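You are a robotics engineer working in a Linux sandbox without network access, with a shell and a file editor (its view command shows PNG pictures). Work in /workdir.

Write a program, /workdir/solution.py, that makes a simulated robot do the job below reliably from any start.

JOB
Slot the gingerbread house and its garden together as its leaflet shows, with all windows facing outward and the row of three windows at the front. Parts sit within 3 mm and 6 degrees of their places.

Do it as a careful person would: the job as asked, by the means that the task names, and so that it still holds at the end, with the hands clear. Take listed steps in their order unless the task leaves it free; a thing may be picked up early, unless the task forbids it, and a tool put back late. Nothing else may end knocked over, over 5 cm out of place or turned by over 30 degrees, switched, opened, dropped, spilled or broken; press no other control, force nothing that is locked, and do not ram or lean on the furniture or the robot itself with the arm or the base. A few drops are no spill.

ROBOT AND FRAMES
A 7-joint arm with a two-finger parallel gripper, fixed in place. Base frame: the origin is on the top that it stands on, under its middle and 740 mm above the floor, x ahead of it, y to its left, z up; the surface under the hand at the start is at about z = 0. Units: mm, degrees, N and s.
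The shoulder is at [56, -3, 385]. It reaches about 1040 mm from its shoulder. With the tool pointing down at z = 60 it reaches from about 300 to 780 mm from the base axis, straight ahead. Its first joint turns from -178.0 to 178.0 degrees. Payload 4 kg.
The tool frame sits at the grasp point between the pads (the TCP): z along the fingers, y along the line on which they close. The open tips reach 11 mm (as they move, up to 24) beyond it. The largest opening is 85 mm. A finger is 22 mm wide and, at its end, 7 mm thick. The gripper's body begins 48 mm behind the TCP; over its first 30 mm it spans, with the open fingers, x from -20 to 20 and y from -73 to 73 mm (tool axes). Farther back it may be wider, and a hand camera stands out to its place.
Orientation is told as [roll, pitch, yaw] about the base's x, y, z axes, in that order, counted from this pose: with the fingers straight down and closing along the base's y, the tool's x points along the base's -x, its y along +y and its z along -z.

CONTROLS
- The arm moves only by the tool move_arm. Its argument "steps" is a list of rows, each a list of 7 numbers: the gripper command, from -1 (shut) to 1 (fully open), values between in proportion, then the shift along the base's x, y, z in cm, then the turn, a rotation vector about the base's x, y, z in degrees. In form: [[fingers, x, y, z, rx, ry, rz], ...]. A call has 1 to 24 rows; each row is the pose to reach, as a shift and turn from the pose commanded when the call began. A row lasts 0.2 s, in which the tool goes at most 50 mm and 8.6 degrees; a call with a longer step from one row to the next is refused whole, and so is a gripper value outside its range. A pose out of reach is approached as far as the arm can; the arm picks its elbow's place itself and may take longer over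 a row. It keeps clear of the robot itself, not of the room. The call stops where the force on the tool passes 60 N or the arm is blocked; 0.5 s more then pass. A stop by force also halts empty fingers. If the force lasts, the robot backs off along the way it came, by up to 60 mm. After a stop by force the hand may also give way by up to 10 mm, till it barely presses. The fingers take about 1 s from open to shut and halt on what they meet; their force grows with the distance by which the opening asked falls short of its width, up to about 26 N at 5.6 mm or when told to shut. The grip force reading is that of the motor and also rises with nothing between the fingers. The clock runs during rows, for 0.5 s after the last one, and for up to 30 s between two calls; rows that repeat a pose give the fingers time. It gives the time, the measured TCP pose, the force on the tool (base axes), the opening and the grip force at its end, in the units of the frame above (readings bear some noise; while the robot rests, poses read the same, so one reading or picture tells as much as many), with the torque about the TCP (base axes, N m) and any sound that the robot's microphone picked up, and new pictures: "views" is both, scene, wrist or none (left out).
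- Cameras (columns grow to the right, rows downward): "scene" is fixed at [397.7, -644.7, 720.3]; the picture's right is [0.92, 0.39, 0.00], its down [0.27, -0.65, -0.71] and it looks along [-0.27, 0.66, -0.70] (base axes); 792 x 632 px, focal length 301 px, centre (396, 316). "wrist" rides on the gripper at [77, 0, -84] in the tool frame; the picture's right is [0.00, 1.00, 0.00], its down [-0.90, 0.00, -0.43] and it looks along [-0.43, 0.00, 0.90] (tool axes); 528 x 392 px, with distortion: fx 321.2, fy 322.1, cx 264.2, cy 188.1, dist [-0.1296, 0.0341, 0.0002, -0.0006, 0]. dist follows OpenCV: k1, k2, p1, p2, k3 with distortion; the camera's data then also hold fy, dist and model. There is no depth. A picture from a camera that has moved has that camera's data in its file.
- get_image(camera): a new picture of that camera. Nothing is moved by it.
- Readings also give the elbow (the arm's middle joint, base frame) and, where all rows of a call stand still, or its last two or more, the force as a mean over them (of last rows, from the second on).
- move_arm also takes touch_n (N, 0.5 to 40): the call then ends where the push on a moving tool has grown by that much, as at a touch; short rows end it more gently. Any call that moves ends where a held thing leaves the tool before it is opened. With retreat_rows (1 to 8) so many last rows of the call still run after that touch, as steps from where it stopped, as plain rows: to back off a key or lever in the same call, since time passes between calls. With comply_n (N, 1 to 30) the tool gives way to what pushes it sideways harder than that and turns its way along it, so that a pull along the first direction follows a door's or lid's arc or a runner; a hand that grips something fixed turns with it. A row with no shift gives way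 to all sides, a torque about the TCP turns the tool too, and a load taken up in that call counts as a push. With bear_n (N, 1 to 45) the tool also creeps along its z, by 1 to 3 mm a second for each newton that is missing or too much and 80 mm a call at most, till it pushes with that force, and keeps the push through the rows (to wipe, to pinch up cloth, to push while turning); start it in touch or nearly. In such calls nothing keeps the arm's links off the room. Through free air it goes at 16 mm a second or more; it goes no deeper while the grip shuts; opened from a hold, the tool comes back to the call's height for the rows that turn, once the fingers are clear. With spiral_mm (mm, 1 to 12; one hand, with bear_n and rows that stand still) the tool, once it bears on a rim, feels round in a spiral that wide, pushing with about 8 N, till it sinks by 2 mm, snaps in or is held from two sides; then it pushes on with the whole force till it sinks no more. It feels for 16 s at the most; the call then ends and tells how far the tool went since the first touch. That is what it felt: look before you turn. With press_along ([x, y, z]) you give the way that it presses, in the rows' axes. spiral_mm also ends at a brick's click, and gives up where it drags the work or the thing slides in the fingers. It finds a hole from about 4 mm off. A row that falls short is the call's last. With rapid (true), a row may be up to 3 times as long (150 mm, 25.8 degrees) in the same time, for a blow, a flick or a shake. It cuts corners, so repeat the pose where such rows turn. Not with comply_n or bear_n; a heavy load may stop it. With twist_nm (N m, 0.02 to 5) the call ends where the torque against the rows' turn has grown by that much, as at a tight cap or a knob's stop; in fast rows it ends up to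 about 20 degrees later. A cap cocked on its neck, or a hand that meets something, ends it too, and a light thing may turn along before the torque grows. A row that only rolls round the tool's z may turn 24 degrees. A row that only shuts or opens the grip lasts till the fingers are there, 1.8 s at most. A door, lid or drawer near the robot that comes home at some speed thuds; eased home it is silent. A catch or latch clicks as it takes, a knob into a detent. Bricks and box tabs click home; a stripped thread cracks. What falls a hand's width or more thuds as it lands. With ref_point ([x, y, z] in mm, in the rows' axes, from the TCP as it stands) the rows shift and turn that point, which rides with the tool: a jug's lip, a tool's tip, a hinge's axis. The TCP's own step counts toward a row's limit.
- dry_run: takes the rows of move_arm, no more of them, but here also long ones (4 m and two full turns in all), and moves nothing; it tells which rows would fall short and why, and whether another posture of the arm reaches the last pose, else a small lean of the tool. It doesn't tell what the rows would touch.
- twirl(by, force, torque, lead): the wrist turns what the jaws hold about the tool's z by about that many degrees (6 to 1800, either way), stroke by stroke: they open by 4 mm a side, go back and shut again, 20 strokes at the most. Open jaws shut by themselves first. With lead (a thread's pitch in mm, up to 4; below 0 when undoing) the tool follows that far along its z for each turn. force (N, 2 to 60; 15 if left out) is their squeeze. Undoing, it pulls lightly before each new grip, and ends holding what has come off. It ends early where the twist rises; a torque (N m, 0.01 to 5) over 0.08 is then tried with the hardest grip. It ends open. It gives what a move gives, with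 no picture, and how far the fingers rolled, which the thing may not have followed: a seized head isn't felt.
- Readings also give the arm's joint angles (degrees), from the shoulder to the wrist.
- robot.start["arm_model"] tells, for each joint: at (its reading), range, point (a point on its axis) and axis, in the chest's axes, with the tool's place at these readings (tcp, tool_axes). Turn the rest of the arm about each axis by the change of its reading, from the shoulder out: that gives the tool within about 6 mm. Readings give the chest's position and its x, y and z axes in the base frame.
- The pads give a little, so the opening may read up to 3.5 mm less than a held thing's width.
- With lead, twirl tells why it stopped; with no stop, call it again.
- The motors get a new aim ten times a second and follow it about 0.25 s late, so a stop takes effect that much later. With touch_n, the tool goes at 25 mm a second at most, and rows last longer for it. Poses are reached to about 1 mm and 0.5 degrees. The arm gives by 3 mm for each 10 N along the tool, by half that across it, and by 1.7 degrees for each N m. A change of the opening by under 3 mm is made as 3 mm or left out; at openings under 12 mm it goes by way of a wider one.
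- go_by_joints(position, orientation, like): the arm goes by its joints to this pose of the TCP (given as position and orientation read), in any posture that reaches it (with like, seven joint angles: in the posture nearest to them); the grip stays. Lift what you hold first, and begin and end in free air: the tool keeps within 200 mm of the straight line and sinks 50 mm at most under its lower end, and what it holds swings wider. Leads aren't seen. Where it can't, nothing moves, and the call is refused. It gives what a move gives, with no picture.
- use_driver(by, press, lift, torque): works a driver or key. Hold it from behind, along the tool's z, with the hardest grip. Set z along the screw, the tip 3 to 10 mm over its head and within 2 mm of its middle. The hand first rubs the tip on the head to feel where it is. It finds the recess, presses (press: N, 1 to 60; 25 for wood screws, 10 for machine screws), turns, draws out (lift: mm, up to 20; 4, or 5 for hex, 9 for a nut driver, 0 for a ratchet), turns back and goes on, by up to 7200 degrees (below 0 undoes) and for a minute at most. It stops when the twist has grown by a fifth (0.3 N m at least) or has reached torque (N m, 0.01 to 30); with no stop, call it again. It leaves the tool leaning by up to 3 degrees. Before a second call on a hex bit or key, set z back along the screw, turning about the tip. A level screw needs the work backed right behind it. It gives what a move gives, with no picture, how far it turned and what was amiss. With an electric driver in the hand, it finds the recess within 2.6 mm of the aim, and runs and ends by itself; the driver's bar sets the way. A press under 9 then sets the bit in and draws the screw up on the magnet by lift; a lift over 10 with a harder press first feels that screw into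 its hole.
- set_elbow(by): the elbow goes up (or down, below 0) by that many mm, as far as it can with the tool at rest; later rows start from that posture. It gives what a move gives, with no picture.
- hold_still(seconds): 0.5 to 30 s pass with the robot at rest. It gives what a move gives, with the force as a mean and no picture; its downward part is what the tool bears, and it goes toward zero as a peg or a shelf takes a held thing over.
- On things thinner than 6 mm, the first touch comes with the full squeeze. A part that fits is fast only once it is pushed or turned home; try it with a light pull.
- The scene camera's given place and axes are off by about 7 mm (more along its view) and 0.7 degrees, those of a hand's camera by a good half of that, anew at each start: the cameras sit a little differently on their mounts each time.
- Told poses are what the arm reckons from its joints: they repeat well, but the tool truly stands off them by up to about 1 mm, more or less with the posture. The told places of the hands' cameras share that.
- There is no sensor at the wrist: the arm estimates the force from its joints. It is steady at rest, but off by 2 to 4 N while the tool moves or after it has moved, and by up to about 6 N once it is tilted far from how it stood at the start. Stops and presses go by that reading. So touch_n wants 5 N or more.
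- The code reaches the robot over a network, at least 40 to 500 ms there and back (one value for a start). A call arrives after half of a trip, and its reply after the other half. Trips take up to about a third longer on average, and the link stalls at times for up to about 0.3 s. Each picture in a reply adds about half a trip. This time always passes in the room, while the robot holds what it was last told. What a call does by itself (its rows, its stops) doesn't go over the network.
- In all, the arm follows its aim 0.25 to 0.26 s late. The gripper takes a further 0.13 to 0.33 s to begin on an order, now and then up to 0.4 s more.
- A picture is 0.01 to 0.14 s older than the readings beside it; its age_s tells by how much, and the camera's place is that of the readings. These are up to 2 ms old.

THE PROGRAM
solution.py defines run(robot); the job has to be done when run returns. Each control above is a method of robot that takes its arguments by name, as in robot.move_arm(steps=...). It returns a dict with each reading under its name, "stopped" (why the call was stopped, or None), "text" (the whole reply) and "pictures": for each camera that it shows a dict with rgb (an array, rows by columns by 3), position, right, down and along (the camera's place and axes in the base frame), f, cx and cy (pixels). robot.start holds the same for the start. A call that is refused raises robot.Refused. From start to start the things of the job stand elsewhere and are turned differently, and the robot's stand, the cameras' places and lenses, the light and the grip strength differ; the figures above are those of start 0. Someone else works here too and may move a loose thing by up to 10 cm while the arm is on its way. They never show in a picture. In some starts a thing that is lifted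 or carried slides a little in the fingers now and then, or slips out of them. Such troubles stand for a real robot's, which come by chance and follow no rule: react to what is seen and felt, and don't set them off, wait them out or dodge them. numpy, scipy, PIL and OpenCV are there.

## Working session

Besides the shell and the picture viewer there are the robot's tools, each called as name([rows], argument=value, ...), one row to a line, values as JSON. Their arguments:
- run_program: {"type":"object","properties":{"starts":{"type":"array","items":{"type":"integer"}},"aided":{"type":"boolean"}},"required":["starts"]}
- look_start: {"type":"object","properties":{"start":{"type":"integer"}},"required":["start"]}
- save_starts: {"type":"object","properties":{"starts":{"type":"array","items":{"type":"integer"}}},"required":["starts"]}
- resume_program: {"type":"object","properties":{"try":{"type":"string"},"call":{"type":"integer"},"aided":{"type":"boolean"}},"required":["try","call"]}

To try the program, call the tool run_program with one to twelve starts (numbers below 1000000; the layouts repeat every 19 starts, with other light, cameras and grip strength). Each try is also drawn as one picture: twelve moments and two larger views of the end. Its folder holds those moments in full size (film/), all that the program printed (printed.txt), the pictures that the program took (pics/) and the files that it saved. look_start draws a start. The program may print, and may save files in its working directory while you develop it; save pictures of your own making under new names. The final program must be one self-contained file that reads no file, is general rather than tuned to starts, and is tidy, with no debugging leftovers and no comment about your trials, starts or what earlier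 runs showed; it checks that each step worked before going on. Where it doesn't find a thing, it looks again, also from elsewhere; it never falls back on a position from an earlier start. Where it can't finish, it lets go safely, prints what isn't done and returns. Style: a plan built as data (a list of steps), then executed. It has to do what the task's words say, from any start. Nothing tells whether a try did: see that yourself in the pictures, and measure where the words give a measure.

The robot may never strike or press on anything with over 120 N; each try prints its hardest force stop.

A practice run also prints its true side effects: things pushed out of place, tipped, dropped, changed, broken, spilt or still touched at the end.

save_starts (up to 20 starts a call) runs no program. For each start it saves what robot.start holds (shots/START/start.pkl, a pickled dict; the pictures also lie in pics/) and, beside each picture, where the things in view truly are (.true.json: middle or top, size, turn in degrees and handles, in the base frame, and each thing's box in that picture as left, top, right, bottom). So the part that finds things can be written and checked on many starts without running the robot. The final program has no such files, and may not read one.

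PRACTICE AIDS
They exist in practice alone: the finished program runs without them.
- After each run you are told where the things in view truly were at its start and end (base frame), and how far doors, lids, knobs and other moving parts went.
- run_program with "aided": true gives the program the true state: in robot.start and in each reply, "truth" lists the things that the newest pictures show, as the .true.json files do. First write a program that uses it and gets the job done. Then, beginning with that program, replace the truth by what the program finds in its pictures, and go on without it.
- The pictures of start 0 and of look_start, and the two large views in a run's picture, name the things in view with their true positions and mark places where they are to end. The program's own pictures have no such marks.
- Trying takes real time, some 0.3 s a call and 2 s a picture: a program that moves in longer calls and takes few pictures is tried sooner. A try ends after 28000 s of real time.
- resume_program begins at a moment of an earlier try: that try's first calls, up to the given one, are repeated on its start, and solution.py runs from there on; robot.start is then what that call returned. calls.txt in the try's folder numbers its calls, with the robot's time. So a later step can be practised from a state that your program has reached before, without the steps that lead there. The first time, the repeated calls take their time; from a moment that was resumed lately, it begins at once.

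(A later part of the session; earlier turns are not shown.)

View /workdir/runs/002_start1/pics/000_scene.png

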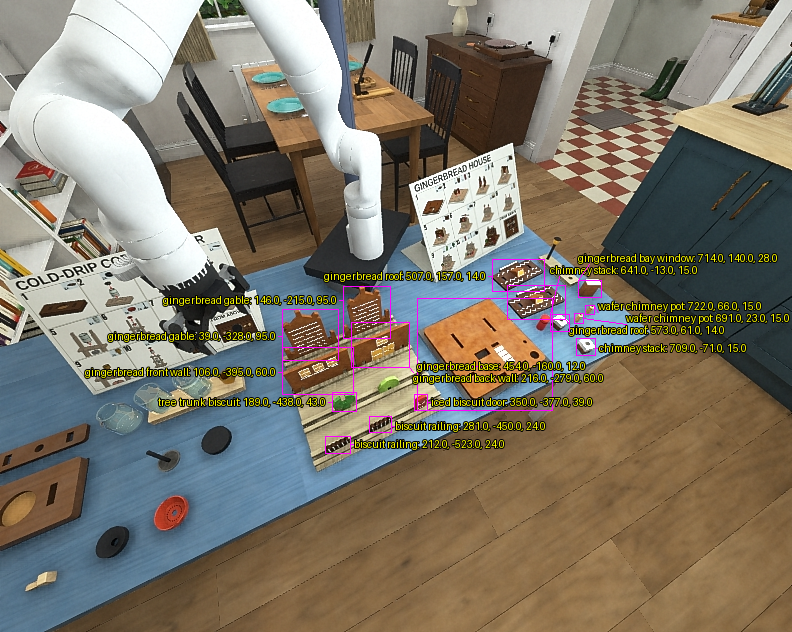

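View /workdir/runs/002_start1/pics/000_wrist.png

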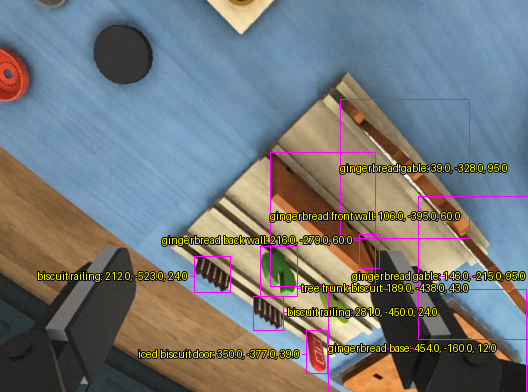

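```bash
cd /workdir; python3 -c "
import json,pickle
for s in range(19):
    d=pickle.load(open(f'shots/{s}/start.pkl','rb'))
    print('==',s,d['position'],d['orientation'],d['joint angles'],d['pictures']['scene']['position'],d['pictures']['scene']['f'],d['pictures']['wrist']['f'],d['pictures']['wrist']['rgb'].shape,d['pictures']['scene']['rgb'].shape, d['chest position'])
    t=json.load(open(f'shots/{s}/pics/000_scene.true.json'))['things']
    for x in t: print('   ',x['name'],x['centre'],x['size'],x['yaw'],x['tilt'])
" | head -400; python3 -c "import cv2,scipy,numpy,PIL;print(cv2.__version__,scipy.__version__,numpy.__version__,PIL.__version__)"; python3 -c "import matplotlib"; which gcc
```

```text
== 0 [287.0, -378.7, 342.0] [0.0, 0.0, 0.0] [-56.2, 21.3, 4.3, 92.2, -1.7, 66.6, -119.1] [ 397.7 -644.7  720.3] 300.6 321.2 (392, 528, 3) (632, 792, 3) [0.1, -0.2, 384.8]
    gingerbread base [384.0, -123.0, 12.0] [254.0, 254.0, 24.0] 44.0 0
    gingerbread gable [13.0, -300.0, 95.0] [132.0, 8.0, 179.0] 27.0 0
    gingerbread gable [151.0, -228.0, 95.0] [132.0, 8.0, 179.0] 27.0 0
    gingerbread front wall [55.0, -386.0, 60.0] [148.0, 8.0, 109.0] 27.0 0
    gingerbread back wall [197.0, -312.0, 60.0] [148.0, 8.0, 109.0] 27.0 0
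    gingerbread roof [552.0, -7.0, 14.0] [160.0, 80.0, 27.0] -54.0 0
    chimney stack [751.0, 129.0, 15.0] [27.0, 31.0, 29.0] 139.0 0
    wafer chimney pot [609.0, 102.0, 15.0] [12.0, 12.0, 30.0] -84.0 0
    biscuit railing [113.0, -541.0, 24.0] [50.0, 8.0, 38.0] 27.0 0
    gingerbread roof [489.0, 133.0, 14.0] [160.0, 80.0, 27.0] 45.0 0
    chimney stack [754.0, 59.0, 15.0] [27.0, 31.0, 29.0] -146.0 0
    wafer chimney pot [699.0, -38.0, 15.0] [12.0, 12.0, 30.0] -79.0 0
    biscuit railing [202.0, -495.0, 24.0] [50.0, 8.0, 38.0] 27.0 0
    iced biscuit door [291.0, -449.0, 39.0] [28.0, 8.0, 68.0] 27.0 0
    gingerbread bay window [822.0, 19.0, 28.0] [38.0, 20.0, 56.0] -15.0 0
    tree trunk biscuit [118.0, -454.0, 43.0] [54.0, 8.0, 76.0] 27.0 0
== 1 [7.0, -459.7, 276.9] [0.0, 0.0, 0.0] [-95.1, 28.0, 2.5, 94.6, -1.4, 57.4, -82.0] [ 398.3 -645.3  712.8] 305.4 321.2 (392, 528, 3) (632, 792, 3) [0.1, -0.1, 384.8]
    gingerbread base [454.0, -160.0, 12.0] [254.0, 254.0, 24.0] 49.0 0
    gingerbread gable [39.0, -328.0, 95.0] [132.0, 8.0, 179.0] 47.0 0
    gingerbread gable [146.0, -215.0, 95.0] [132.0, 8.0, 179.0] 47.0 0
    gingerbread front wall [106.0, -395.0, 60.0] [148.0, 8.0, 109.0] 47.0 0
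    gingerbread back wall [216.0, -279.0, 60.0] [148.0, 8.0, 109.0] 47.0 0
    gingerbread roof [573.0, 61.0, 14.0] [160.0, 80.0, 27.0] 45.0 0
    chimney stack [641.0, -13.0, 15.0] [27.0, 31.0, 29.0] 53.0 0
    wafer chimney pot [691.0, 23.0, 15.0] [12.0, 12.0, 30.0] -28.0 0
    biscuit railing [212.0, -523.0, 24.0] [50.0, 8.0, 38.0] 47.0 0
    gingerbread roof [507.0, 157.0, 14.0] [160.0, 80.0, 27.0] 50.0 0
    chimney stack [709.0, -71.0, 15.0] [27.0, 31.0, 29.0] -143.0 0
    wafer chimney pot [722.0, 66.0, 15.0] [12.0, 12.0, 30.0] 48.0 0
    biscuit railing [281.0, -450.0, 24.0] [50.0, 8.0, 38.0] 47.0 0
    iced biscuit door [350.0, -377.0, 39.0] [28.0, 8.0, 68.0] 47.0 0
    gingerbread bay window [714.0, 140.0, 28.0] [38.0, 20.0, 56.0] -160.0 0
    tree trunk biscuit [189.0, -438.0, 43.0] [54.0, 8.0, 76.0] 47.0 0
== 2 [385.2, -317.7, 326.0] [0.0, 0.0, 0.1] [-41.0, 23.8, 5.0, 91.5, -2.2, 64.8, -133.3] [400.8 493.6 561. ] 342.1 321.2 (392, 528, 3) (632, 792, 3) [0.2, 0.0, 384.7]
    gingerbread base [410.0, -156.0, 12.0] [254.0, 254.0, 24.0] 40.0 0
    gingerbread gable [6.0, -352.0, 95.0] [132.0, 8.0, 179.0] 49.0 0
    gingerbread gable [108.0, -234.0, 95.0] [132.0, 8.0, 179.0] 49.0 0
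    gingerbread front wall [76.0, -416.0, 60.0] [148.0, 8.0, 109.0] 49.0 0
    gingerbread back wall [181.0, -295.0, 60.0] [148.0, 8.0, 109.0] 49.0 0
    gingerbread roof [570.0, 52.0, 14.0] [160.0, 80.0, 27.0] 45.0 0
    chimney stack [669.0, -91.0, 15.0] [27.0, 31.0, 29.0] 5.0 0
    wafer chimney pot [767.0, 81.0, 15.0] [12.0, 12.0, 30.0] 8.0 0
    biscuit railing [188.0, -539.0, 24.0] [50.0, 8.0, 38.0] 49.0 0
    gingerbread roof [522.0, 141.0, 14.0] [160.0, 80.0, 27.0] -137.0 0
    chimney stack [624.0, -42.0, 15.0] [27.0, 31.0, 29.0] -103.0 0
    wafer chimney pot [757.0, -17.0, 15.0] [12.0, 12.0, 30.0] 78.0 0
    biscuit railing [254.0, -463.0, 24.0] [50.0, 8.0, 38.0] 49.0 0
    iced biscuit door [319.0, -388.0, 39.0] [28.0, 8.0, 68.0] 49.0 0
    gingerbread bay window [674.0, 32.0, 28.0] [38.0, 20.0, 56.0] 91.0 0
    tree trunk biscuit [161.0, -456.0, 43.0] [54.0, 8.0, 76.0] 49.0 0
== 3 [540.9, -42.3, 318.2] [0.0, 0.1, 0.0] [23.1, 32.6, 45.9, 87.5, -24.2, 70.3, -153.5] [398.  645.1 719.8] 298.4 321.2 (392, 528, 3) (632, 792, 3) [-0.0, -0.2, 384.7]
    gingerbread base [177.0, 387.0, 12.0] [254.0, 254.0, 24.0] 134.0 0
    gingerbread gable [397.0, -13.0, 95.0] [132.0, 8.0, 179.0] 145.0 0
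    gingerbread gable [269.0, 77.0, 95.0] [132.0, 8.0, 179.0] 145.0 0
    gingerbread front wall [453.0, 63.0, 60.0] [148.0, 8.0, 109.0] 145.0 0
    gingerbread back wall [323.0, 156.0, 60.0] [148.0, 8.0, 109.0] 145.0 0
    gingerbread roof [-17.0, 635.0, 14.0] [160.0, 80.0, 27.0] 48.0 0
    chimney stack [50.0, 506.0, 15.0] [27.0, 31.0, 29.0] 27.0 0
    wafer chimney pot [48.0, 752.0, 15.0] [12.0, 12.0, 30.0] 22.0 0
    biscuit railing [565.0, 186.0, 24.0] [50.0, 8.0, 38.0] 145.0 0
    gingerbread roof [-88.0, 454.0, 14.0] [160.0, 80.0, 27.0] 133.0 0
    chimney stack [342.0, 462.0, 15.0] [27.0, 31.0, 29.0] 10.0 0
    wafer chimney pot [-22.0, 730.0, 15.0] [12.0, 12.0, 30.0] 98.0 0
    biscuit railing [483.0, 244.0, 24.0] [50.0, 8.0, 38.0] 145.0 0
    iced biscuit door [402.0, 302.0, 39.0] [28.0, 8.0, 68.0] 145.0 0
    gingerbread bay window [-67.0, 751.0, 28.0] [38.0, 20.0, 56.0] 28.0 0
    tree trunk biscuit [485.0, 151.0, 43.0] [54.0, 8.0, 76.0] 145.0 0
== 4 [44.7, -458.4, 307.2] [-0.1, 0.0, 0.0] [-89.7, 25.4, 3.6, 92.8, -1.8, 61.8, -86.3] [ 397.7 -496.2  719.2] 358.0 321.2 (392, 528, 3) (632, 792, 3) [0.2, -0.0, 384.8]
    gingerbread base [392.0, -131.0, 12.0] [254.0, 254.0, 24.0] 45.0 0
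    gingerbread gable [8.0, -287.0, 95.0] [132.0, 8.0, 179.0] 31.0 0
    gingerbread gable [143.0, -207.0, 95.0] [132.0, 8.0, 179.0] 31.0 0
    gingerbread front wall [55.0, -369.0, 60.0] [148.0, 8.0, 109.0] 31.0 0
    gingerbread back wall [193.0, -288.0, 60.0] [148.0, 8.0, 109.0] 31.0 0
    gingerbread roof [577.0, -56.0, 14.0] [160.0, 80.0, 27.0] -43.0 0
    chimney stack [767.0, -8.0, 15.0] [27.0, 31.0, 29.0] -157.0 0
    wafer chimney pot [725.0, 165.0, 15.0] [12.0, 12.0, 30.0] -77.0 0
    biscuit railing [123.0, -521.0, 24.0] [50.0, 8.0, 38.0] 31.0 0
    gingerbread roof [492.0, 130.0, 14.0] [160.0, 80.0, 27.0] 29.0 0
    chimney stack [661.0, 13.0, 15.0] [27.0, 31.0, 29.0] 134.0 0
    wafer chimney pot [562.0, 332.0, 15.0] [12.0, 12.0, 30.0] 119.0 0
    biscuit railing [208.0, -470.0, 24.0] [50.0, 8.0, 38.0] 31.0 0
    iced biscuit door [294.0, -419.0, 39.0] [28.0, 8.0, 68.0] 31.0 0
    gingerbread bay window [605.0, 45.0, 28.0] [38.0, 20.0, 56.0] 89.0 0
    tree trunk biscuit [123.0, -434.0, 43.0] [54.0, 8.0, 76.0] 31.0 0
== 5 [541.9, 45.9, 308.9] [0.1, -0.1, 0.0] [-27.3, 40.8, -58.0, 86.0, 35.4, 72.8, 145.1] [398.3 645.5 719.5] 370.2 321.2 (392, 528, 3) (632, 792, 3) [0.0, -0.1, 384.7]
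    gingerbread base [124.0, 420.0, 12.0] [254.0, 254.0, 24.0] 135.0 0
    gingerbread gable [311.0, 34.0, 95.0] [132.0, 8.0, 179.0] 133.0 0
    gingerbread gable [204.0, 147.0, 95.0] [132.0, 8.0, 179.0] 133.0 0
    gingerbread front wall [381.0, 97.0, 60.0] [148.0, 8.0, 109.0] 133.0 0
    gingerbread back wall [271.0, 214.0, 60.0] [148.0, 8.0, 109.0] 133.0 0
    gingerbread roof [-52.0, 570.0, 14.0] [160.0, 80.0, 27.0] 135.0 0
    chimney stack [-114.0, 732.0, 15.0] [27.0, 31.0, 29.0] -149.0 0
    wafer chimney pot [-201.0, 600.0, 15.0] [12.0, 12.0, 30.0] 173.0 0
    biscuit railing [515.0, 196.0, 24.0] [50.0, 8.0, 38.0] 133.0 0
    gingerbread roof [-148.0, 498.0, 14.0] [160.0, 80.0, 27.0] 136.0 0
    chimney stack [-4.0, 635.0, 15.0] [27.0, 31.0, 29.0] 143.0 0
    wafer chimney pot [-154.0, 615.0, 15.0] [12.0, 12.0, 30.0] -169.0 0
    biscuit railing [446.0, 269.0, 24.0] [50.0, 8.0, 38.0] 133.0 0
    iced biscuit door [377.0, 342.0, 39.0] [28.0, 8.0, 68.0] 133.0 0
    gingerbread bay window [0.0, 719.0, 28.0] [38.0, 20.0, 56.0] -146.0 0
    tree trunk biscuit [429.0, 177.0, 43.0] [54.0, 8.0, 76.0] 133.0 0
== 6 [97.4, -449.1, 328.2] [0.0, 0.0, 0.0] [-82.5, 23.2, 4.2, 91.9, -1.8, 64.9, -92.9] [ 398.  -645.9  719.2] 301.6 321.2 (392, 528, 3) (632, 792, 3) [0.0, 0.1, 384.7]
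    gingerbread base [469.0, -59.0, 12.0] [254.0, 254.0, 24.0] 38.0 0
    gingerbread gable [73.0, -275.0, 95.0] [132.0, 8.0, 179.0] 46.0 0
    gingerbread gable [182.0, -163.0, 95.0] [132.0, 8.0, 179.0] 46.0 0
    gingerbread front wall [140.0, -342.0, 60.0] [148.0, 8.0, 109.0] 46.0 0
    gingerbread back wall [251.0, -227.0, 60.0] [148.0, 8.0, 109.0] 46.0 0
    gingerbread roof [672.0, 137.0, 14.0] [160.0, 80.0, 27.0] 41.0 0
    chimney stack [587.0, -193.0, 15.0] [27.0, 31.0, 29.0] 115.0 0
    wafer chimney pot [590.0, 372.0, 15.0] [12.0, 12.0, 30.0] -40.0 0
    biscuit railing [245.0, -471.0, 24.0] [50.0, 8.0, 38.0] 46.0 0
    gingerbread roof [555.0, 221.0, 14.0] [160.0, 80.0, 27.0] 38.0 0
    chimney stack [720.0, 70.0, 15.0] [27.0, 31.0, 29.0] 66.0 0
    wafer chimney pot [811.0, 31.0, 15.0] [12.0, 12.0, 30.0] -172.0 0
    biscuit railing [315.0, -399.0, 24.0] [50.0, 8.0, 38.0] 46.0 0
    iced biscuit door [384.0, -327.0, 39.0] [28.0, 8.0, 68.0] 46.0 0
    gingerbread bay window [812.0, 231.0, 28.0] [38.0, 20.0, 56.0] 176.0 0
    tree trunk biscuit [222.0, -387.0, 43.0] [54.0, 8.0, 76.0] 46.0 0
== 7 [468.0, 87.9, 351.4] [0.1, 0.0, 0.0] [-29.0, 30.7, -63.3, 94.1, 28.4, 73.0, 140.4] [ 50.4 645.8 719. ] 265.4 321.2 (392, 528, 3) (632, 792, 3) [-0.0, 0.2, 384.7]
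    gingerbread base [124.0, 378.0, 12.0] [254.0, 254.0, 24.0] 138.0 0
    gingerbread gable [336.0, 43.0, 95.0] [132.0, 8.0, 179.0] 135.0 0
    gingerbread gable [226.0, 154.0, 95.0] [132.0, 8.0, 179.0] 135.0 0
    gingerbread front wall [405.0, 109.0, 60.0] [148.0, 8.0, 109.0] 135.0 0
    gingerbread back wall [292.0, 222.0, 60.0] [148.0, 8.0, 109.0] 135.0 0
    gingerbread roof [-52.0, 570.0, 14.0] [160.0, 80.0, 27.0] 135.0 0
    chimney stack [326.0, 421.0, 15.0] [27.0, 31.0, 29.0] -63.0 0
    wafer chimney pot [-10.0, 666.0, 15.0] [12.0, 12.0, 30.0] -108.0 0
    biscuit railing [536.0, 211.0, 24.0] [50.0, 8.0, 38.0] 135.0 0
    gingerbread roof [-130.0, 494.0, 14.0] [160.0, 80.0, 27.0] 136.0 0
    chimney stack [-149.0, 704.0, 15.0] [27.0, 31.0, 29.0] 122.0 0
    wafer chimney pot [-219.0, 582.0, 15.0] [12.0, 12.0, 30.0] -121.0 0
    biscuit railing [466.0, 282.0, 24.0] [50.0, 8.0, 38.0] 135.0 0
    iced biscuit door [395.0, 353.0, 39.0] [28.0, 8.0, 68.0] 135.0 0
    gingerbread bay window [-6.0, 744.0, 28.0] [38.0, 20.0, 56.0] 112.0 0
    tree trunk biscuit [451.0, 190.0, 43.0] [54.0, 8.0, 76.0] 135.0 0
== 8 [310.5, 339.3, 348.4] [0.0, 0.0, 0.0] [49.7, 18.7, -5.0, 95.0, 1.7, 66.4, 124.9] [ 53.6 498.7 558.8] 265.4 321.2 (392, 528, 3) (632, 792, 3) [0.0, -0.0, 384.8]
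    gingerbread base [323.0, 290.0, 12.0] [254.0, 254.0, 24.0] 82.0 0
    gingerbread gable [283.0, -146.0, 95.0] [132.0, 8.0, 179.0] 93.0 0
    gingerbread gable [276.0, 10.0, 95.0] [132.0, 8.0, 179.0] 93.0 0
    gingerbread front wall [378.0, -143.0, 60.0] [148.0, 8.0, 109.0] 93.0 0
    gingerbread back wall [370.0, 17.0, 60.0] [148.0, 8.0, 109.0] 93.0 0
    gingerbread roof [428.0, 563.0, 14.0] [160.0, 80.0, 27.0] -176.0 0
    chimney stack [546.0, 250.0, 15.0] [27.0, 31.0, 29.0] 33.0 0
    wafer chimney pot [358.0, 463.0, 15.0] [12.0, 12.0, 30.0] -4.0 0
    biscuit railing [544.0, -156.0, 24.0] [50.0, 8.0, 38.0] 93.0 0
    gingerbread roof [236.0, 551.0, 14.0] [160.0, 80.0, 27.0] 73.0 0
    chimney stack [548.0, 471.0, 15.0] [27.0, 31.0, 29.0] -171.0 0
    wafer chimney pot [556.0, 591.0, 15.0] [12.0, 12.0, 30.0] 154.0 0
    biscuit railing [539.0, -56.0, 24.0] [50.0, 8.0, 38.0] 93.0 0
    iced biscuit door [534.0, 44.0, 39.0] [28.0, 8.0, 68.0] 93.0 0
    gingerbread bay window [399.0, 674.0, 28.0] [38.0, 20.0, 56.0] -34.0 0
    tree trunk biscuit [467.0, -114.0, 43.0] [54.0, 8.0, 76.0] 93.0 0
== 9 [543.7, -5.5, 273.9] [0.0, -0.1, -0.1] [-32.7, 43.0, -56.3, 89.3, 37.7, 68.2, 149.2] [ 219.8 -642.8  562.2] 303.7 321.2 (392, 528, 3) (632, 792, 3) [-0.1, 0.1, 384.7]
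    gingerbread base [381.0, 266.0, 12.0] [254.0, 254.0, 24.0] 90.0 0
    gingerbread gable [282.0, -146.0, 95.0] [132.0, 8.0, 179.0] 95.0 0
    gingerbread gable [270.0, 10.0, 95.0] [132.0, 8.0, 179.0] 95.0 0
    gingerbread front wall [377.0, -140.0, 60.0] [148.0, 8.0, 109.0] 95.0 0
    gingerbread back wall [364.0, 19.0, 60.0] [148.0, 8.0, 109.0] 95.0 0
    gingerbread roof [357.0, 559.0, 14.0] [160.0, 80.0, 27.0] 85.0 0
    chimney stack [542.0, 375.0, 15.0] [27.0, 31.0, 29.0] -96.0 0
    biscuit railing [543.0, -147.0, 24.0] [50.0, 8.0, 38.0] 95.0 0
    gingerbread roof [209.0, 571.0, 14.0] [160.0, 80.0, 27.0] 98.0 0
    chimney stack [545.0, 254.0, 15.0] [27.0, 31.0, 29.0] 55.0 0
    biscuit railing [535.0, -48.0, 24.0] [50.0, 8.0, 38.0] 95.0 0
    iced biscuit door [527.0, 52.0, 39.0] [28.0, 8.0, 68.0] 95.0 0
    gingerbread bay window [442.0, 613.0, 28.0] [38.0, 20.0, 56.0] -107.0 0
    tree trunk biscuit [465.0, -108.0, 43.0] [54.0, 8.0, 76.0] 95.0 0
    tree crown biscuit [456.0, 1.0, 34.0] [54.0, 8.0, 58.0] 95.0 0
    liquorice lamp post [209.0, 697.0, 55.0] [20.0, 20.0, 100.0] 97.0 0
== 10 [449.7, 93.8, 351.8] [0.0, 0.0, 0.0] [-18.3, 21.2, -43.4, 97.3, 15.6, 67.8, 150.9] [ 54.5 499.  719.3] 303.1 321.2 (392, 528, 3) (632, 792, 3) [0.2, 0.0, 384.6]
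    gingerbread base [398.0, 271.0, 12.0] [254.0, 254.0, 24.0] 98.0 0
    gingerbread gable [257.0, -132.0, 95.0] [132.0, 8.0, 179.0] 86.0 0
    gingerbread gable [269.0, 23.0, 95.0] [132.0, 8.0, 179.0] 86.0 0
    gingerbread front wall [351.0, -141.0, 60.0] [148.0, 8.0, 109.0] 86.0 0
    gingerbread back wall [363.0, 18.0, 60.0] [148.0, 8.0, 109.0] 86.0 0
    gingerbread roof [480.0, 620.0, 14.0] [160.0, 80.0, 27.0] -94.0 0
    chimney stack [542.0, 471.0, 15.0] [27.0, 31.0, 29.0] 65.0 0
    wafer chimney pot [511.0, 737.0, 15.0] [12.0, 12.0, 30.0] -79.0 0
    biscuit railing [514.0, -174.0, 24.0] [50.0, 8.0, 38.0] 86.0 0
    gingerbread roof [241.0, 551.0, 14.0] [160.0, 80.0, 27.0] 94.0 0
    chimney stack [570.0, 683.0, 15.0] [27.0, 31.0, 29.0] -96.0 0
    wafer chimney pot [558.0, 598.0, 15.0] [12.0, 12.0, 30.0] -38.0 0
    biscuit railing [522.0, -74.0, 24.0] [50.0, 8.0, 38.0] 86.0 0
    iced biscuit door [530.0, 25.0, 39.0] [28.0, 8.0, 68.0] 86.0 0
    gingerbread bay window [404.0, 500.0, 28.0] [38.0, 20.0, 56.0] 114.0 0
    tree trunk biscuit [443.0, -123.0, 43.0] [54.0, 8.0, 76.0] 86.0 0
== 11 [368.6, -368.9, 339.5] [0.0, 0.0, 0.0] [-47.2, 26.4, 4.7, 84.7, -2.3, 69.1, -127.7] [399.4 493.9 560.6] 303.0 321.2 (392, 528, 3) (632, 792, 3) [0.1, -0.1, 384.9]
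    gingerbread base [400.0, -132.0, 12.0] [254.0, 254.0, 24.0] 52.0 0
    gingerbread gable [-5.0, -341.0, 95.0] [132.0, 8.0, 179.0] 42.0 0
    gingerbread gable [111.0, -236.0, 95.0] [132.0, 8.0, 179.0] 42.0 0
    gingerbread front wall [58.0, -412.0, 60.0] [148.0, 8.0, 109.0] 42.0 0
    gingerbread back wall [176.0, -304.0, 60.0] [148.0, 8.0, 109.0] 42.0 0
    gingerbread roof [624.0, 15.0, 14.0] [160.0, 80.0, 27.0] -35.0 0
    chimney stack [783.0, 66.0, 15.0] [27.0, 31.0, 29.0] 31.0 0
    wafer chimney pot [591.0, 329.0, 15.0] [12.0, 12.0, 30.0] -174.0 0
    biscuit railing [154.0, -548.0, 24.0] [50.0, 8.0, 38.0] 42.0 0
    gingerbread roof [513.0, 127.0, 14.0] [160.0, 80.0, 27.0] 55.0 0
    chimney stack [621.0, -162.0, 15.0] [27.0, 31.0, 29.0] -106.0 0
    wafer chimney pot [572.0, -217.0, 15.0] [12.0, 12.0, 30.0] 134.0 0
    biscuit railing [228.0, -480.0, 24.0] [50.0, 8.0, 38.0] 42.0 0
    iced biscuit door [302.0, -413.0, 39.0] [28.0, 8.0, 68.0] 42.0 0
    gingerbread bay window [733.0, -49.0, 28.0] [38.0, 20.0, 56.0] -143.0 0
    tree trunk biscuit [137.0, -462.0, 43.0] [54.0, 8.0, 76.0] 42.0 0
== 12 [295.2, 380.6, 322.3] [0.0, 0.0, 0.1] [53.0, 23.6, -7.3, 92.9, 3.3, 63.7, 118.9] [ 220.5 -493.4  561.3] 314.2 321.2 (392, 528, 3) (632, 792, 3) [0.0, 0.2, 384.9]
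    gingerbread base [393.0, 284.0, 12.0] [254.0, 254.0, 24.0] 87.0 0
    gingerbread gable [261.0, -113.0, 95.0] [132.0, 8.0, 179.0] 86.0 0
    gingerbread gable [271.0, 43.0, 95.0] [132.0, 8.0, 179.0] 86.0 0
    gingerbread front wall [355.0, -121.0, 60.0] [148.0, 8.0, 109.0] 86.0 0
    gingerbread back wall [366.0, 39.0, 60.0] [148.0, 8.0, 109.0] 86.0 0
    gingerbread roof [390.0, 477.0, 14.0] [160.0, 80.0, 27.0] 0.0 0
    chimney stack [385.0, 608.0, 15.0] [27.0, 31.0, 29.0] -76.0 0
    wafer chimney pot [437.0, 703.0, 15.0] [12.0, 12.0, 30.0] 176.0 0
    biscuit railing [519.0, -151.0, 24.0] [50.0, 8.0, 38.0] 86.0 0
    gingerbread roof [195.0, 505.0, 14.0] [160.0, 80.0, 27.0] -95.0 0
    chimney stack [529.0, 586.0, 15.0] [27.0, 31.0, 29.0] 62.0 0
    wafer chimney pot [486.0, 665.0, 15.0] [12.0, 12.0, 30.0] 43.0 0
    biscuit railing [525.0, -51.0, 24.0] [50.0, 8.0, 38.0] 86.0 0
    iced biscuit door [532.0, 48.0, 39.0] [28.0, 8.0, 68.0] 86.0 0
    gingerbread bay window [311.0, 617.0, 28.0] [38.0, 20.0, 56.0] -65.0 0
    tree trunk biscuit [447.0, -102.0, 43.0] [54.0, 8.0, 76.0] 86.0 0
== 13 [4.7, -489.0, 323.7] [0.0, 0.0, 0.0] [-94.0, 28.6, 4.1, 84.1, -2.1, 67.4, -81.6] [ 396.7 -497.2  719.1] 330.1 321.2 (392, 528, 3) (632, 792, 3) [-0.0, -0.1, 384.8]
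    gingerbread base [365.0, -127.0, 12.0] [254.0, 254.0, 24.0] 37.0 0
    gingerbread gable [-13.0, -335.0, 95.0] [132.0, 8.0, 179.0] 40.0 0
    gingerbread gable [106.0, -234.0, 95.0] [132.0, 8.0, 179.0] 40.0 0
    gingerbread front wall [47.0, -409.0, 60.0] [148.0, 8.0, 109.0] 40.0 0
    gingerbread back wall [169.0, -306.0, 60.0] [148.0, 8.0, 109.0] 40.0 0
    gingerbread roof [590.0, 6.0, 14.0] [160.0, 80.0, 27.0] 73.0 0
    chimney stack [798.0, 61.0, 15.0] [27.0, 31.0, 29.0] 143.0 0
    wafer chimney pot [573.0, 161.0, 15.0] [12.0, 12.0, 30.0] -51.0 0
    biscuit railing [138.0, -548.0, 24.0] [50.0, 8.0, 38.0] 40.0 0
    gingerbread roof [460.0, 141.0, 14.0] [160.0, 80.0, 27.0] 45.0 0
    chimney stack [556.0, -228.0, 15.0] [27.0, 31.0, 29.0] 129.0 0
    wafer chimney pot [616.0, 148.0, 15.0] [12.0, 12.0, 30.0] -153.0 0
    biscuit railing [214.0, -483.0, 24.0] [50.0, 8.0, 38.0] 40.0 0
    iced biscuit door [291.0, -418.0, 39.0] [28.0, 8.0, 68.0] 40.0 0
    gingerbread bay window [697.0, -53.0, 28.0] [38.0, 20.0, 56.0] -60.0 0
    tree trunk biscuit [124.0, -462.0, 43.0] [54.0, 8.0, 76.0] 40.0 0
== 14 [450.7, 177.0, 328.7] [0.0, 0.0, 0.0] [-3.7, 26.0, -40.5, 94.9, 18.2, 65.9, 138.5] [ 219.  -494.8  719.8] 355.3 321.2 (392, 528, 3) (632, 792, 3) [0.1, -0.0, 384.8]
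    gingerbread base [331.0, 289.0, 12.0] [254.0, 254.0, 24.0] 86.0 0
    gingerbread gable [256.0, -133.0, 95.0] [132.0, 8.0, 179.0] 83.0 0
    gingerbread gable [275.0, 22.0, 95.0] [132.0, 8.0, 179.0] 83.0 0
    gingerbread front wall [350.0, -147.0, 60.0] [148.0, 8.0, 109.0] 83.0 0
    gingerbread back wall [369.0, 12.0, 60.0] [148.0, 8.0, 109.0] 83.0 0
    gingerbread roof [356.0, 524.0, 14.0] [160.0, 80.0, 27.0] 94.0 0
    chimney stack [484.0, 484.0, 15.0] [27.0, 31.0, 29.0] 70.0 0
    wafer chimney pot [313.0, 633.0, 15.0] [12.0, 12.0, 30.0] 104.0 0
    biscuit railing [511.0, -186.0, 24.0] [50.0, 8.0, 38.0] 83.0 0
    gingerbread roof [216.0, 560.0, 14.0] [160.0, 80.0, 27.0] 88.0 0
    chimney stack [533.0, 286.0, 15.0] [27.0, 31.0, 29.0] 1.0 0
    wafer chimney pot [462.0, 626.0, 15.0] [12.0, 12.0, 30.0] 105.0 0
    biscuit railing [523.0, -87.0, 24.0] [50.0, 8.0, 38.0] 83.0 0
    iced biscuit door [535.0, 12.0, 39.0] [28.0, 8.0, 68.0] 83.0 0
    gingerbread bay window [495.0, 696.0, 28.0] [38.0, 20.0, 56.0] 17.0 0
    tree trunk biscuit [442.0, -133.0, 43.0] [54.0, 8.0, 76.0] 83.0 0
== 15 [129.9, -450.5, 254.3] [0.1, 0.1, 0.2] [-75.0, 29.1, 9.1, 98.0, -5.4, 53.4, -93.6] [ 397.2 -496.5  559.2] 304.8 321.2 (392, 528, 3) (632, 792, 3) [-0.1, -0.1, 384.7]
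    gingerbread base [392.0, -131.0, 12.0] [254.0, 254.0, 24.0] 45.0 0
    gingerbread gable [23.0, -297.0, 95.0] [132.0, 8.0, 179.0] 27.0 0
    gingerbread gable [162.0, -225.0, 95.0] [132.0, 8.0, 179.0] 27.0 0
    gingerbread front wall [65.0, -382.0, 60.0] [148.0, 8.0, 109.0] 27.0 0
    gingerbread back wall [207.0, -308.0, 60.0] [148.0, 8.0, 109.0] 27.0 0
    gingerbread roof [557.0, 50.0, 14.0] [160.0, 80.0, 27.0] 45.0 0
    chimney stack [609.0, -79.0, 15.0] [27.0, 31.0, 29.0] -56.0 0
    wafer chimney pot [645.0, -129.0, 15.0] [12.0, 12.0, 30.0] -21.0 0
    biscuit railing [124.0, -538.0, 24.0] [50.0, 8.0, 38.0] 27.0 0
    gingerbread roof [482.0, 122.0, 14.0] [160.0, 80.0, 27.0] -130.0 0
    chimney stack [762.0, 34.0, 15.0] [27.0, 31.0, 29.0] 93.0 0
    wafer chimney pot [712.0, 77.0, 15.0] [12.0, 12.0, 30.0] -146.0 0
    biscuit railing [212.0, -492.0, 24.0] [50.0, 8.0, 38.0] 27.0 0
    iced biscuit door [301.0, -446.0, 39.0] [28.0, 8.0, 68.0] 27.0 0
    gingerbread bay window [653.0, -23.0, 28.0] [38.0, 20.0, 56.0] -40.0 0
    tree trunk biscuit [129.0, -451.0, 43.0] [54.0, 8.0, 76.0] 27.0 0
== 16 [558.0, -4.6, 319.1] [0.0, 0.0, 0.0] [-34.5, 45.9, -66.5, 81.6, 42.0, 79.5, 147.3] [ 399.5 -644.8  719.8] 395.7 321.2 (392, 528, 3) (632, 792, 3) [-0.1, 0.1, 385.0]
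    gingerbread base [468.0, -78.0, 12.0] [254.0, 254.0, 24.0] 44.0 0
    gingerbread gable [73.0, -286.0, 95.0] [132.0, 8.0, 179.0] 47.0 0
    gingerbread gable [180.0, -172.0, 95.0] [132.0, 8.0, 179.0] 47.0 0
    gingerbread front wall [142.0, -352.0, 60.0] [148.0, 8.0, 109.0] 47.0 0
    gingerbread back wall [251.0, -235.0, 60.0] [148.0, 8.0, 109.0] 47.0 0
    gingerbread roof [544.0, 137.0, 14.0] [160.0, 80.0, 27.0] -40.0 0
    chimney stack [606.0, -173.0, 15.0] [27.0, 31.0, 29.0] -48.0 0
    wafer chimney pot [658.0, -137.0, 15.0] [12.0, 12.0, 30.0] -106.0 0
    biscuit railing [249.0, -479.0, 24.0] [50.0, 8.0, 38.0] 47.0 0
    gingerbread roof [701.0, 158.0, 14.0] [160.0, 80.0, 27.0] -44.0 0
    chimney stack [879.0, 140.0, 15.0] [27.0, 31.0, 29.0] -40.0 0
    wafer chimney pot [637.0, 329.0, 15.0] [12.0, 12.0, 30.0] 174.0 0
    biscuit railing [317.0, -406.0, 24.0] [50.0, 8.0, 38.0] 47.0 0
    iced biscuit door [385.0, -333.0, 39.0] [28.0, 8.0, 68.0] 47.0 0
    gingerbread bay window [771.0, 284.0, 28.0] [38.0, 20.0, 56.0] -13.0 0
    tree trunk biscuit [225.0, -395.0, 43.0] [54.0, 8.0, 76.0] 47.0 0
== 17 [437.7, 301.4, 274.4] [0.0, 0.0, 0.0] [28.0, 31.9, -16.3, 90.1, 9.9, 59.4, 133.0] [ 52.9 498.3 718.6] 369.9 321.2 (392, 528, 3) (632, 792, 3) [0.1, -0.2, 384.8]
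    gingerbread base [336.0, 281.0, 12.0] [254.0, 254.0, 24.0] 86.0 0
    gingerbread gable [248.0, -113.0, 95.0] [132.0, 8.0, 179.0] 86.0 0
    gingerbread gable [259.0, 43.0, 95.0] [132.0, 8.0, 179.0] 86.0 0
    gingerbread front wall [343.0, -121.0, 60.0] [148.0, 8.0, 109.0] 86.0 0
    gingerbread back wall [354.0, 39.0, 60.0] [148.0, 8.0, 109.0] 86.0 0
    gingerbread roof [403.0, 527.0, 14.0] [160.0, 80.0, 27.0] -97.0 0
    chimney stack [544.0, 240.0, 15.0] [27.0, 31.0, 29.0] 134.0 0
    wafer chimney pot [213.0, 703.0, 15.0] [12.0, 12.0, 30.0] -31.0 0
    biscuit railing [506.0, -152.0, 24.0] [50.0, 8.0, 38.0] 86.0 0
    gingerbread roof [202.0, 521.0, 14.0] [160.0, 80.0, 27.0] -103.0 0
    chimney stack [316.0, 573.0, 15.0] [27.0, 31.0, 29.0] -179.0 0
    wafer chimney pot [293.0, 451.0, 15.0] [12.0, 12.0, 30.0] -122.0 0
    biscuit railing [513.0, -52.0, 24.0] [50.0, 8.0, 38.0] 86.0 0
    iced biscuit door [520.0, 48.0, 39.0] [28.0, 8.0, 68.0] 86.0 0
    gingerbread bay window [550.0, 476.0, 28.0] [38.0, 20.0, 56.0] 125.0 0
    tree trunk biscuit [435.0, -102.0, 43.0] [54.0, 8.0, 76.0] 86.0 0
== 18 [366.9, 385.4, 343.0] [0.0, 0.0, 0.1] [47.1, 28.1, -6.6, 81.5, 3.2, 70.6, 126.0] [ 51.1 496.7 716.7] 269.8 321.2 (392, 528, 3) (632, 792, 3) [0.1, -0.2, 384.9]
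    gingerbread base [191.0, 332.0, 12.0] [254.0, 254.0, 24.0] 134.0 0
    gingerbread gable [439.0, -85.0, 95.0] [132.0, 8.0, 179.0] 143.0 0
    gingerbread gable [315.0, 9.0, 95.0] [132.0, 8.0, 179.0] 143.0 0
    gingerbread front wall [498.0, -10.0, 60.0] [148.0, 8.0, 109.0] 143.0 0
    gingerbread back wall [371.0, 86.0, 60.0] [148.0, 8.0, 109.0] 143.0 0
    gingerbread roof [75.0, 591.0, 14.0] [160.0, 80.0, 27.0] 139.0 0
    chimney stack [322.0, 458.0, 15.0] [27.0, 31.0, 29.0] -6.0 0
    wafer chimney pot [-41.0, 639.0, 15.0] [12.0, 12.0, 30.0] -2.0 0
    biscuit railing [614.0, 109.0, 24.0] [50.0, 8.0, 38.0] 143.0 0
    gingerbread roof [-70.0, 443.0, 14.0] [160.0, 80.0, 27.0] 143.0 0
    chimney stack [171.0, 641.0, 15.0] [27.0, 31.0, 29.0] 39.0 0
    wafer chimney pot [-43.0, 539.0, 15.0] [12.0, 12.0, 30.0] -59.0 0
    biscuit railing [534.0, 170.0, 24.0] [50.0, 8.0, 38.0] 143.0 0
    iced biscuit door [454.0, 230.0, 39.0] [28.0, 8.0, 68.0] 143.0 0
    gingerbread bay window [-18.0, 712.0, 28.0] [38.0, 20.0, 56.0] 143.0 0
    tree trunk biscuit [533.0, 77.0, 43.0] [54.0, 8.0, 76.0] 143.0 0
4.12.0 1.16.1 2.3.5 12.3.0Traceback (most recent call last):
  File "<string>", line 1, in <module>
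    import matplotlib
ModuleNotFoundError: No module named 'matplotlib'
which: no gcc in (/usr/local/sbin:/usr/local/bin:/usr/sbin:/usr/bin:/sbin:/bin)
```

```bash
cd /workdir; mkdir -p tmp; python3 -c "
from PIL import Image
im=Image.open('shots/1/pics/000_scene.png').crop((250,120,650,490)).resize((1400,1295),Image.LANCZOS); im.save('tmp/a.png')
ims=[Image.open(f'shots/{s}/pics/000_scene.png') for s in (2,3,5,8)]
o=Image.new('RGB',(792*2,632*2))
for i,m in enumerate(ims): o.paste(m,((i%2)*792,(i//2)*632))
o.save('tmp/b.png')
"
```

```text
(no output)
```

View /workdir/tmp/a.png

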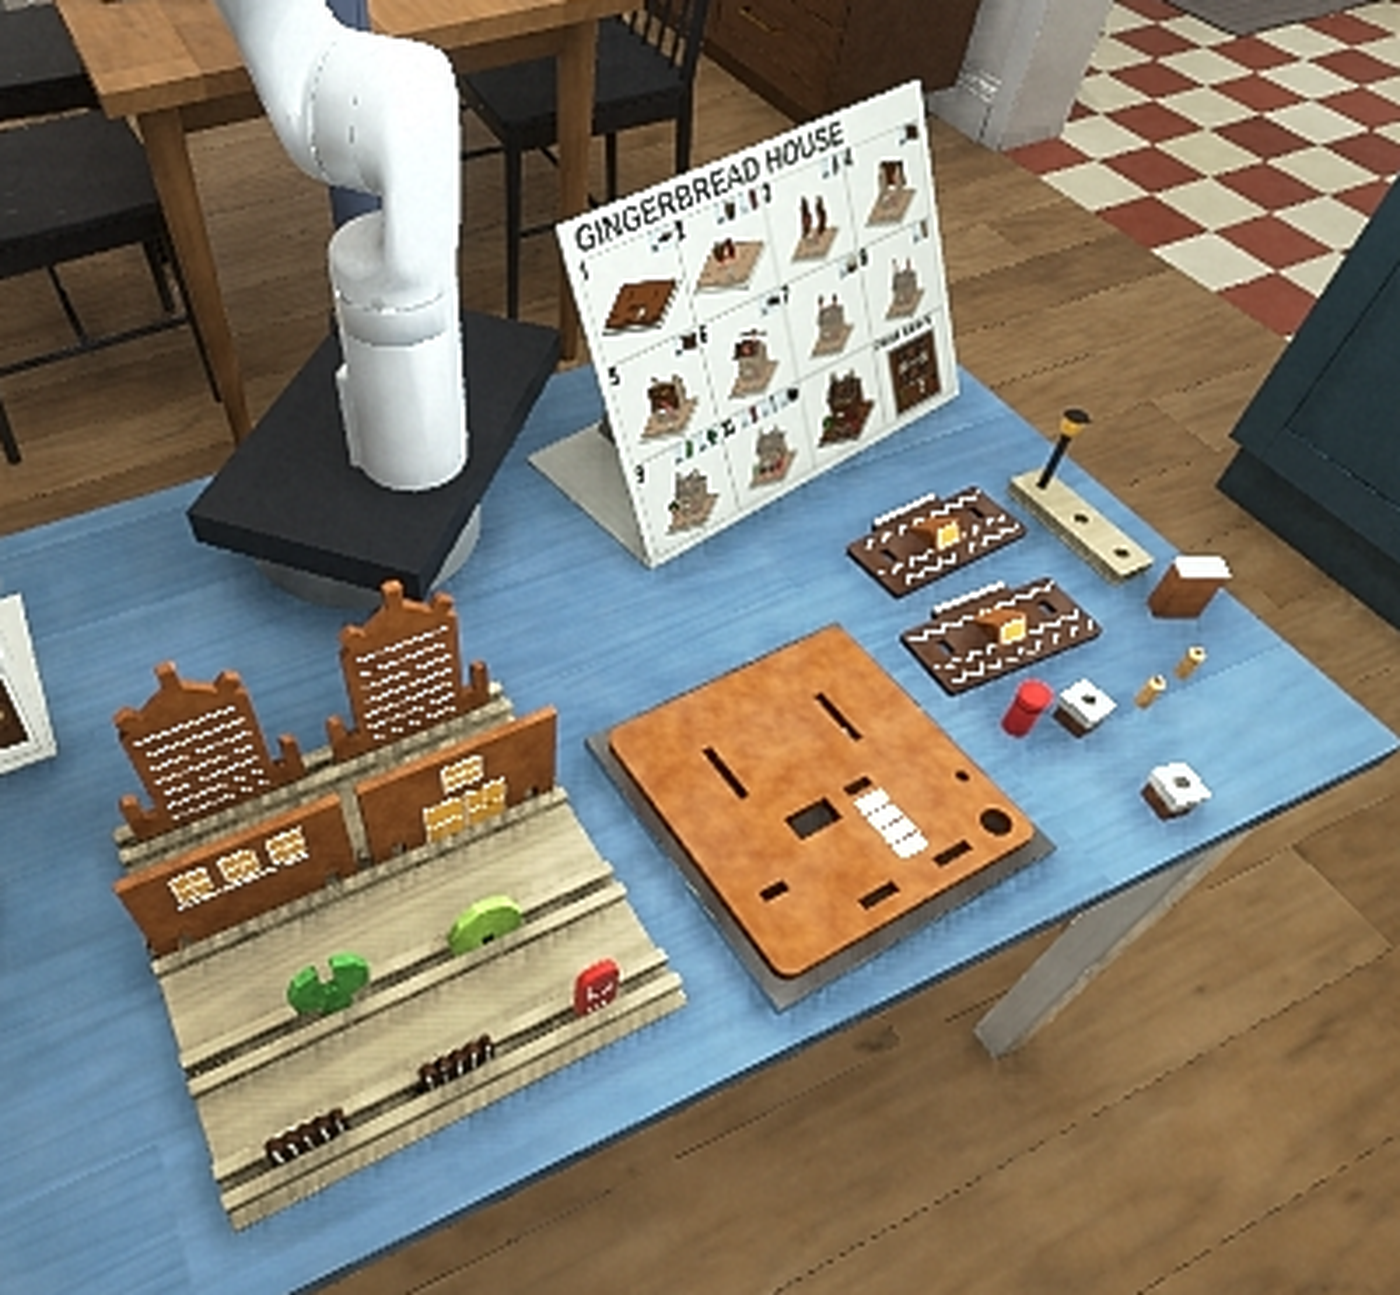

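View /workdir/tmp/b.png

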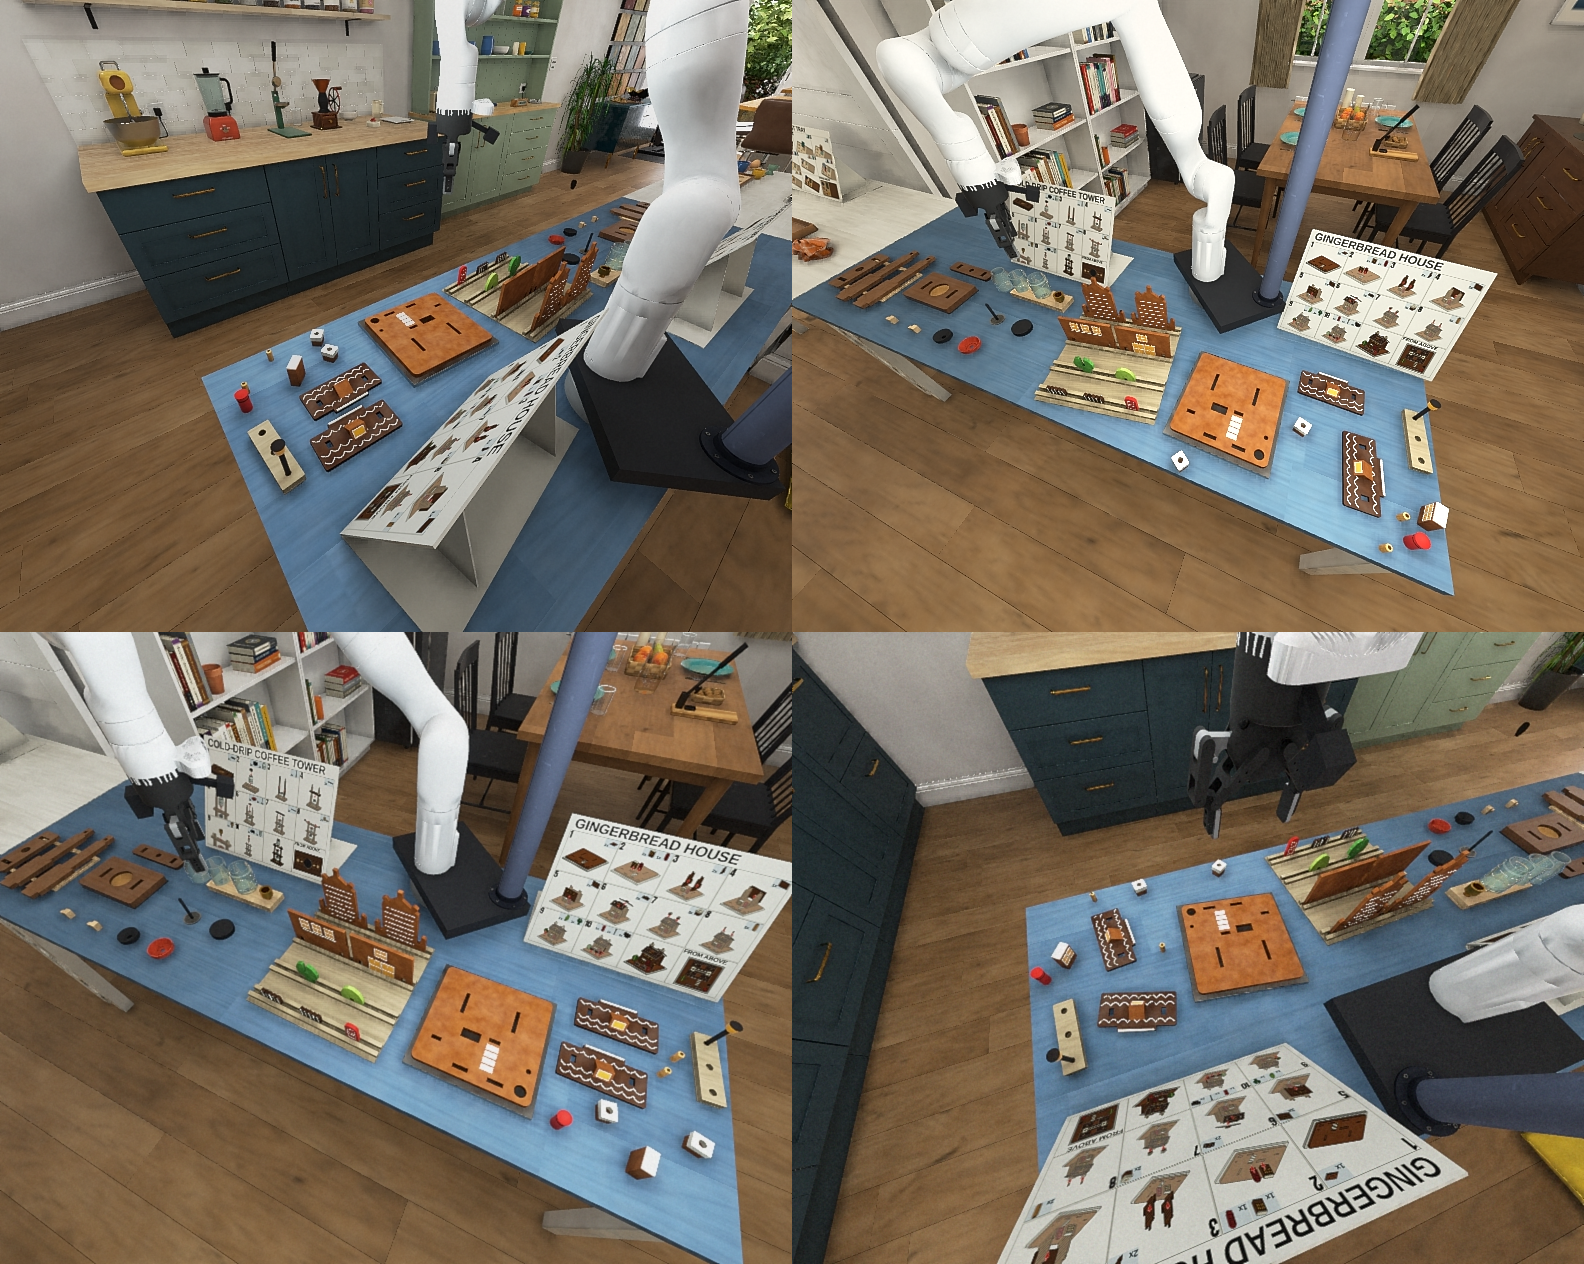

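```bash
cd /workdir; cat > tmp/geo.py <<'E'
import pickle,numpy as np
d=pickle.load(open('shots/1/start.pkl','rb'));p=d['pictures']['scene']
def ray(u,v): 
    r=p['along']+p['right']*(u-p['cx'])/p['f']+p['down']*(v-p['cy'])/p['f']; return r
def hit(u,v,z):
    r=ray(u,v); return p['position']+r*(z-p['position'][2])/r[2]
c=lambda x,y:(x/3.5+250,y/3.5+120)
a=hit(*c(655,565),0);b=hit(*c(958,398),0);print(a,b,np.linalg.norm(a-b))
e=(b-a)/np.linalg.norm(b-a)
for z in (200,230,260,290):
    A=hit(*c(557,225),z);B=hit(*c(918,82),z);print(z,A,B,np.linalg.norm(A-B),(A-a)@e,(B-b)@e)
print(hit(*c(530,460),0))
print(hit(*c(1043,483),20),hit(*c(1122,552),20),hit(*c(1018,730),0))
E
python3 tmp/geo.py
```

```text
[286.01186597  42.54436141   0.        ] [521.10635311 388.09944063   0.        ] 417.9446502382549
200 [121.41185466 226.62647991 200.        ] [389.72060414 629.11682848 200.        ] 483.723129216223 59.61065846645201 125.36759892114917
230 [137.6104591  175.61674045 230.        ] [390.22251888 554.56046176 230.        ] 455.4241941996733 26.547735063890187 64.00700055605117
260 [153.80906355 124.60700098 260.        ] [390.72443361 480.00409504 260.        ] 427.1252591831237 -6.5151883386717095 2.646402190953168
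290 [170.007668    73.59726152 290.        ] [391.22634835 405.44772831 290.        ] 398.82632416657395 -39.57811174123358 -58.71419617414497
[129.72303684 139.24096792   0.        ]
[607.53900636 255.28739945  20.        ] [680.0839075  184.38503553  20.        ] [612.83478657 -34.16421161   0.        ]
```

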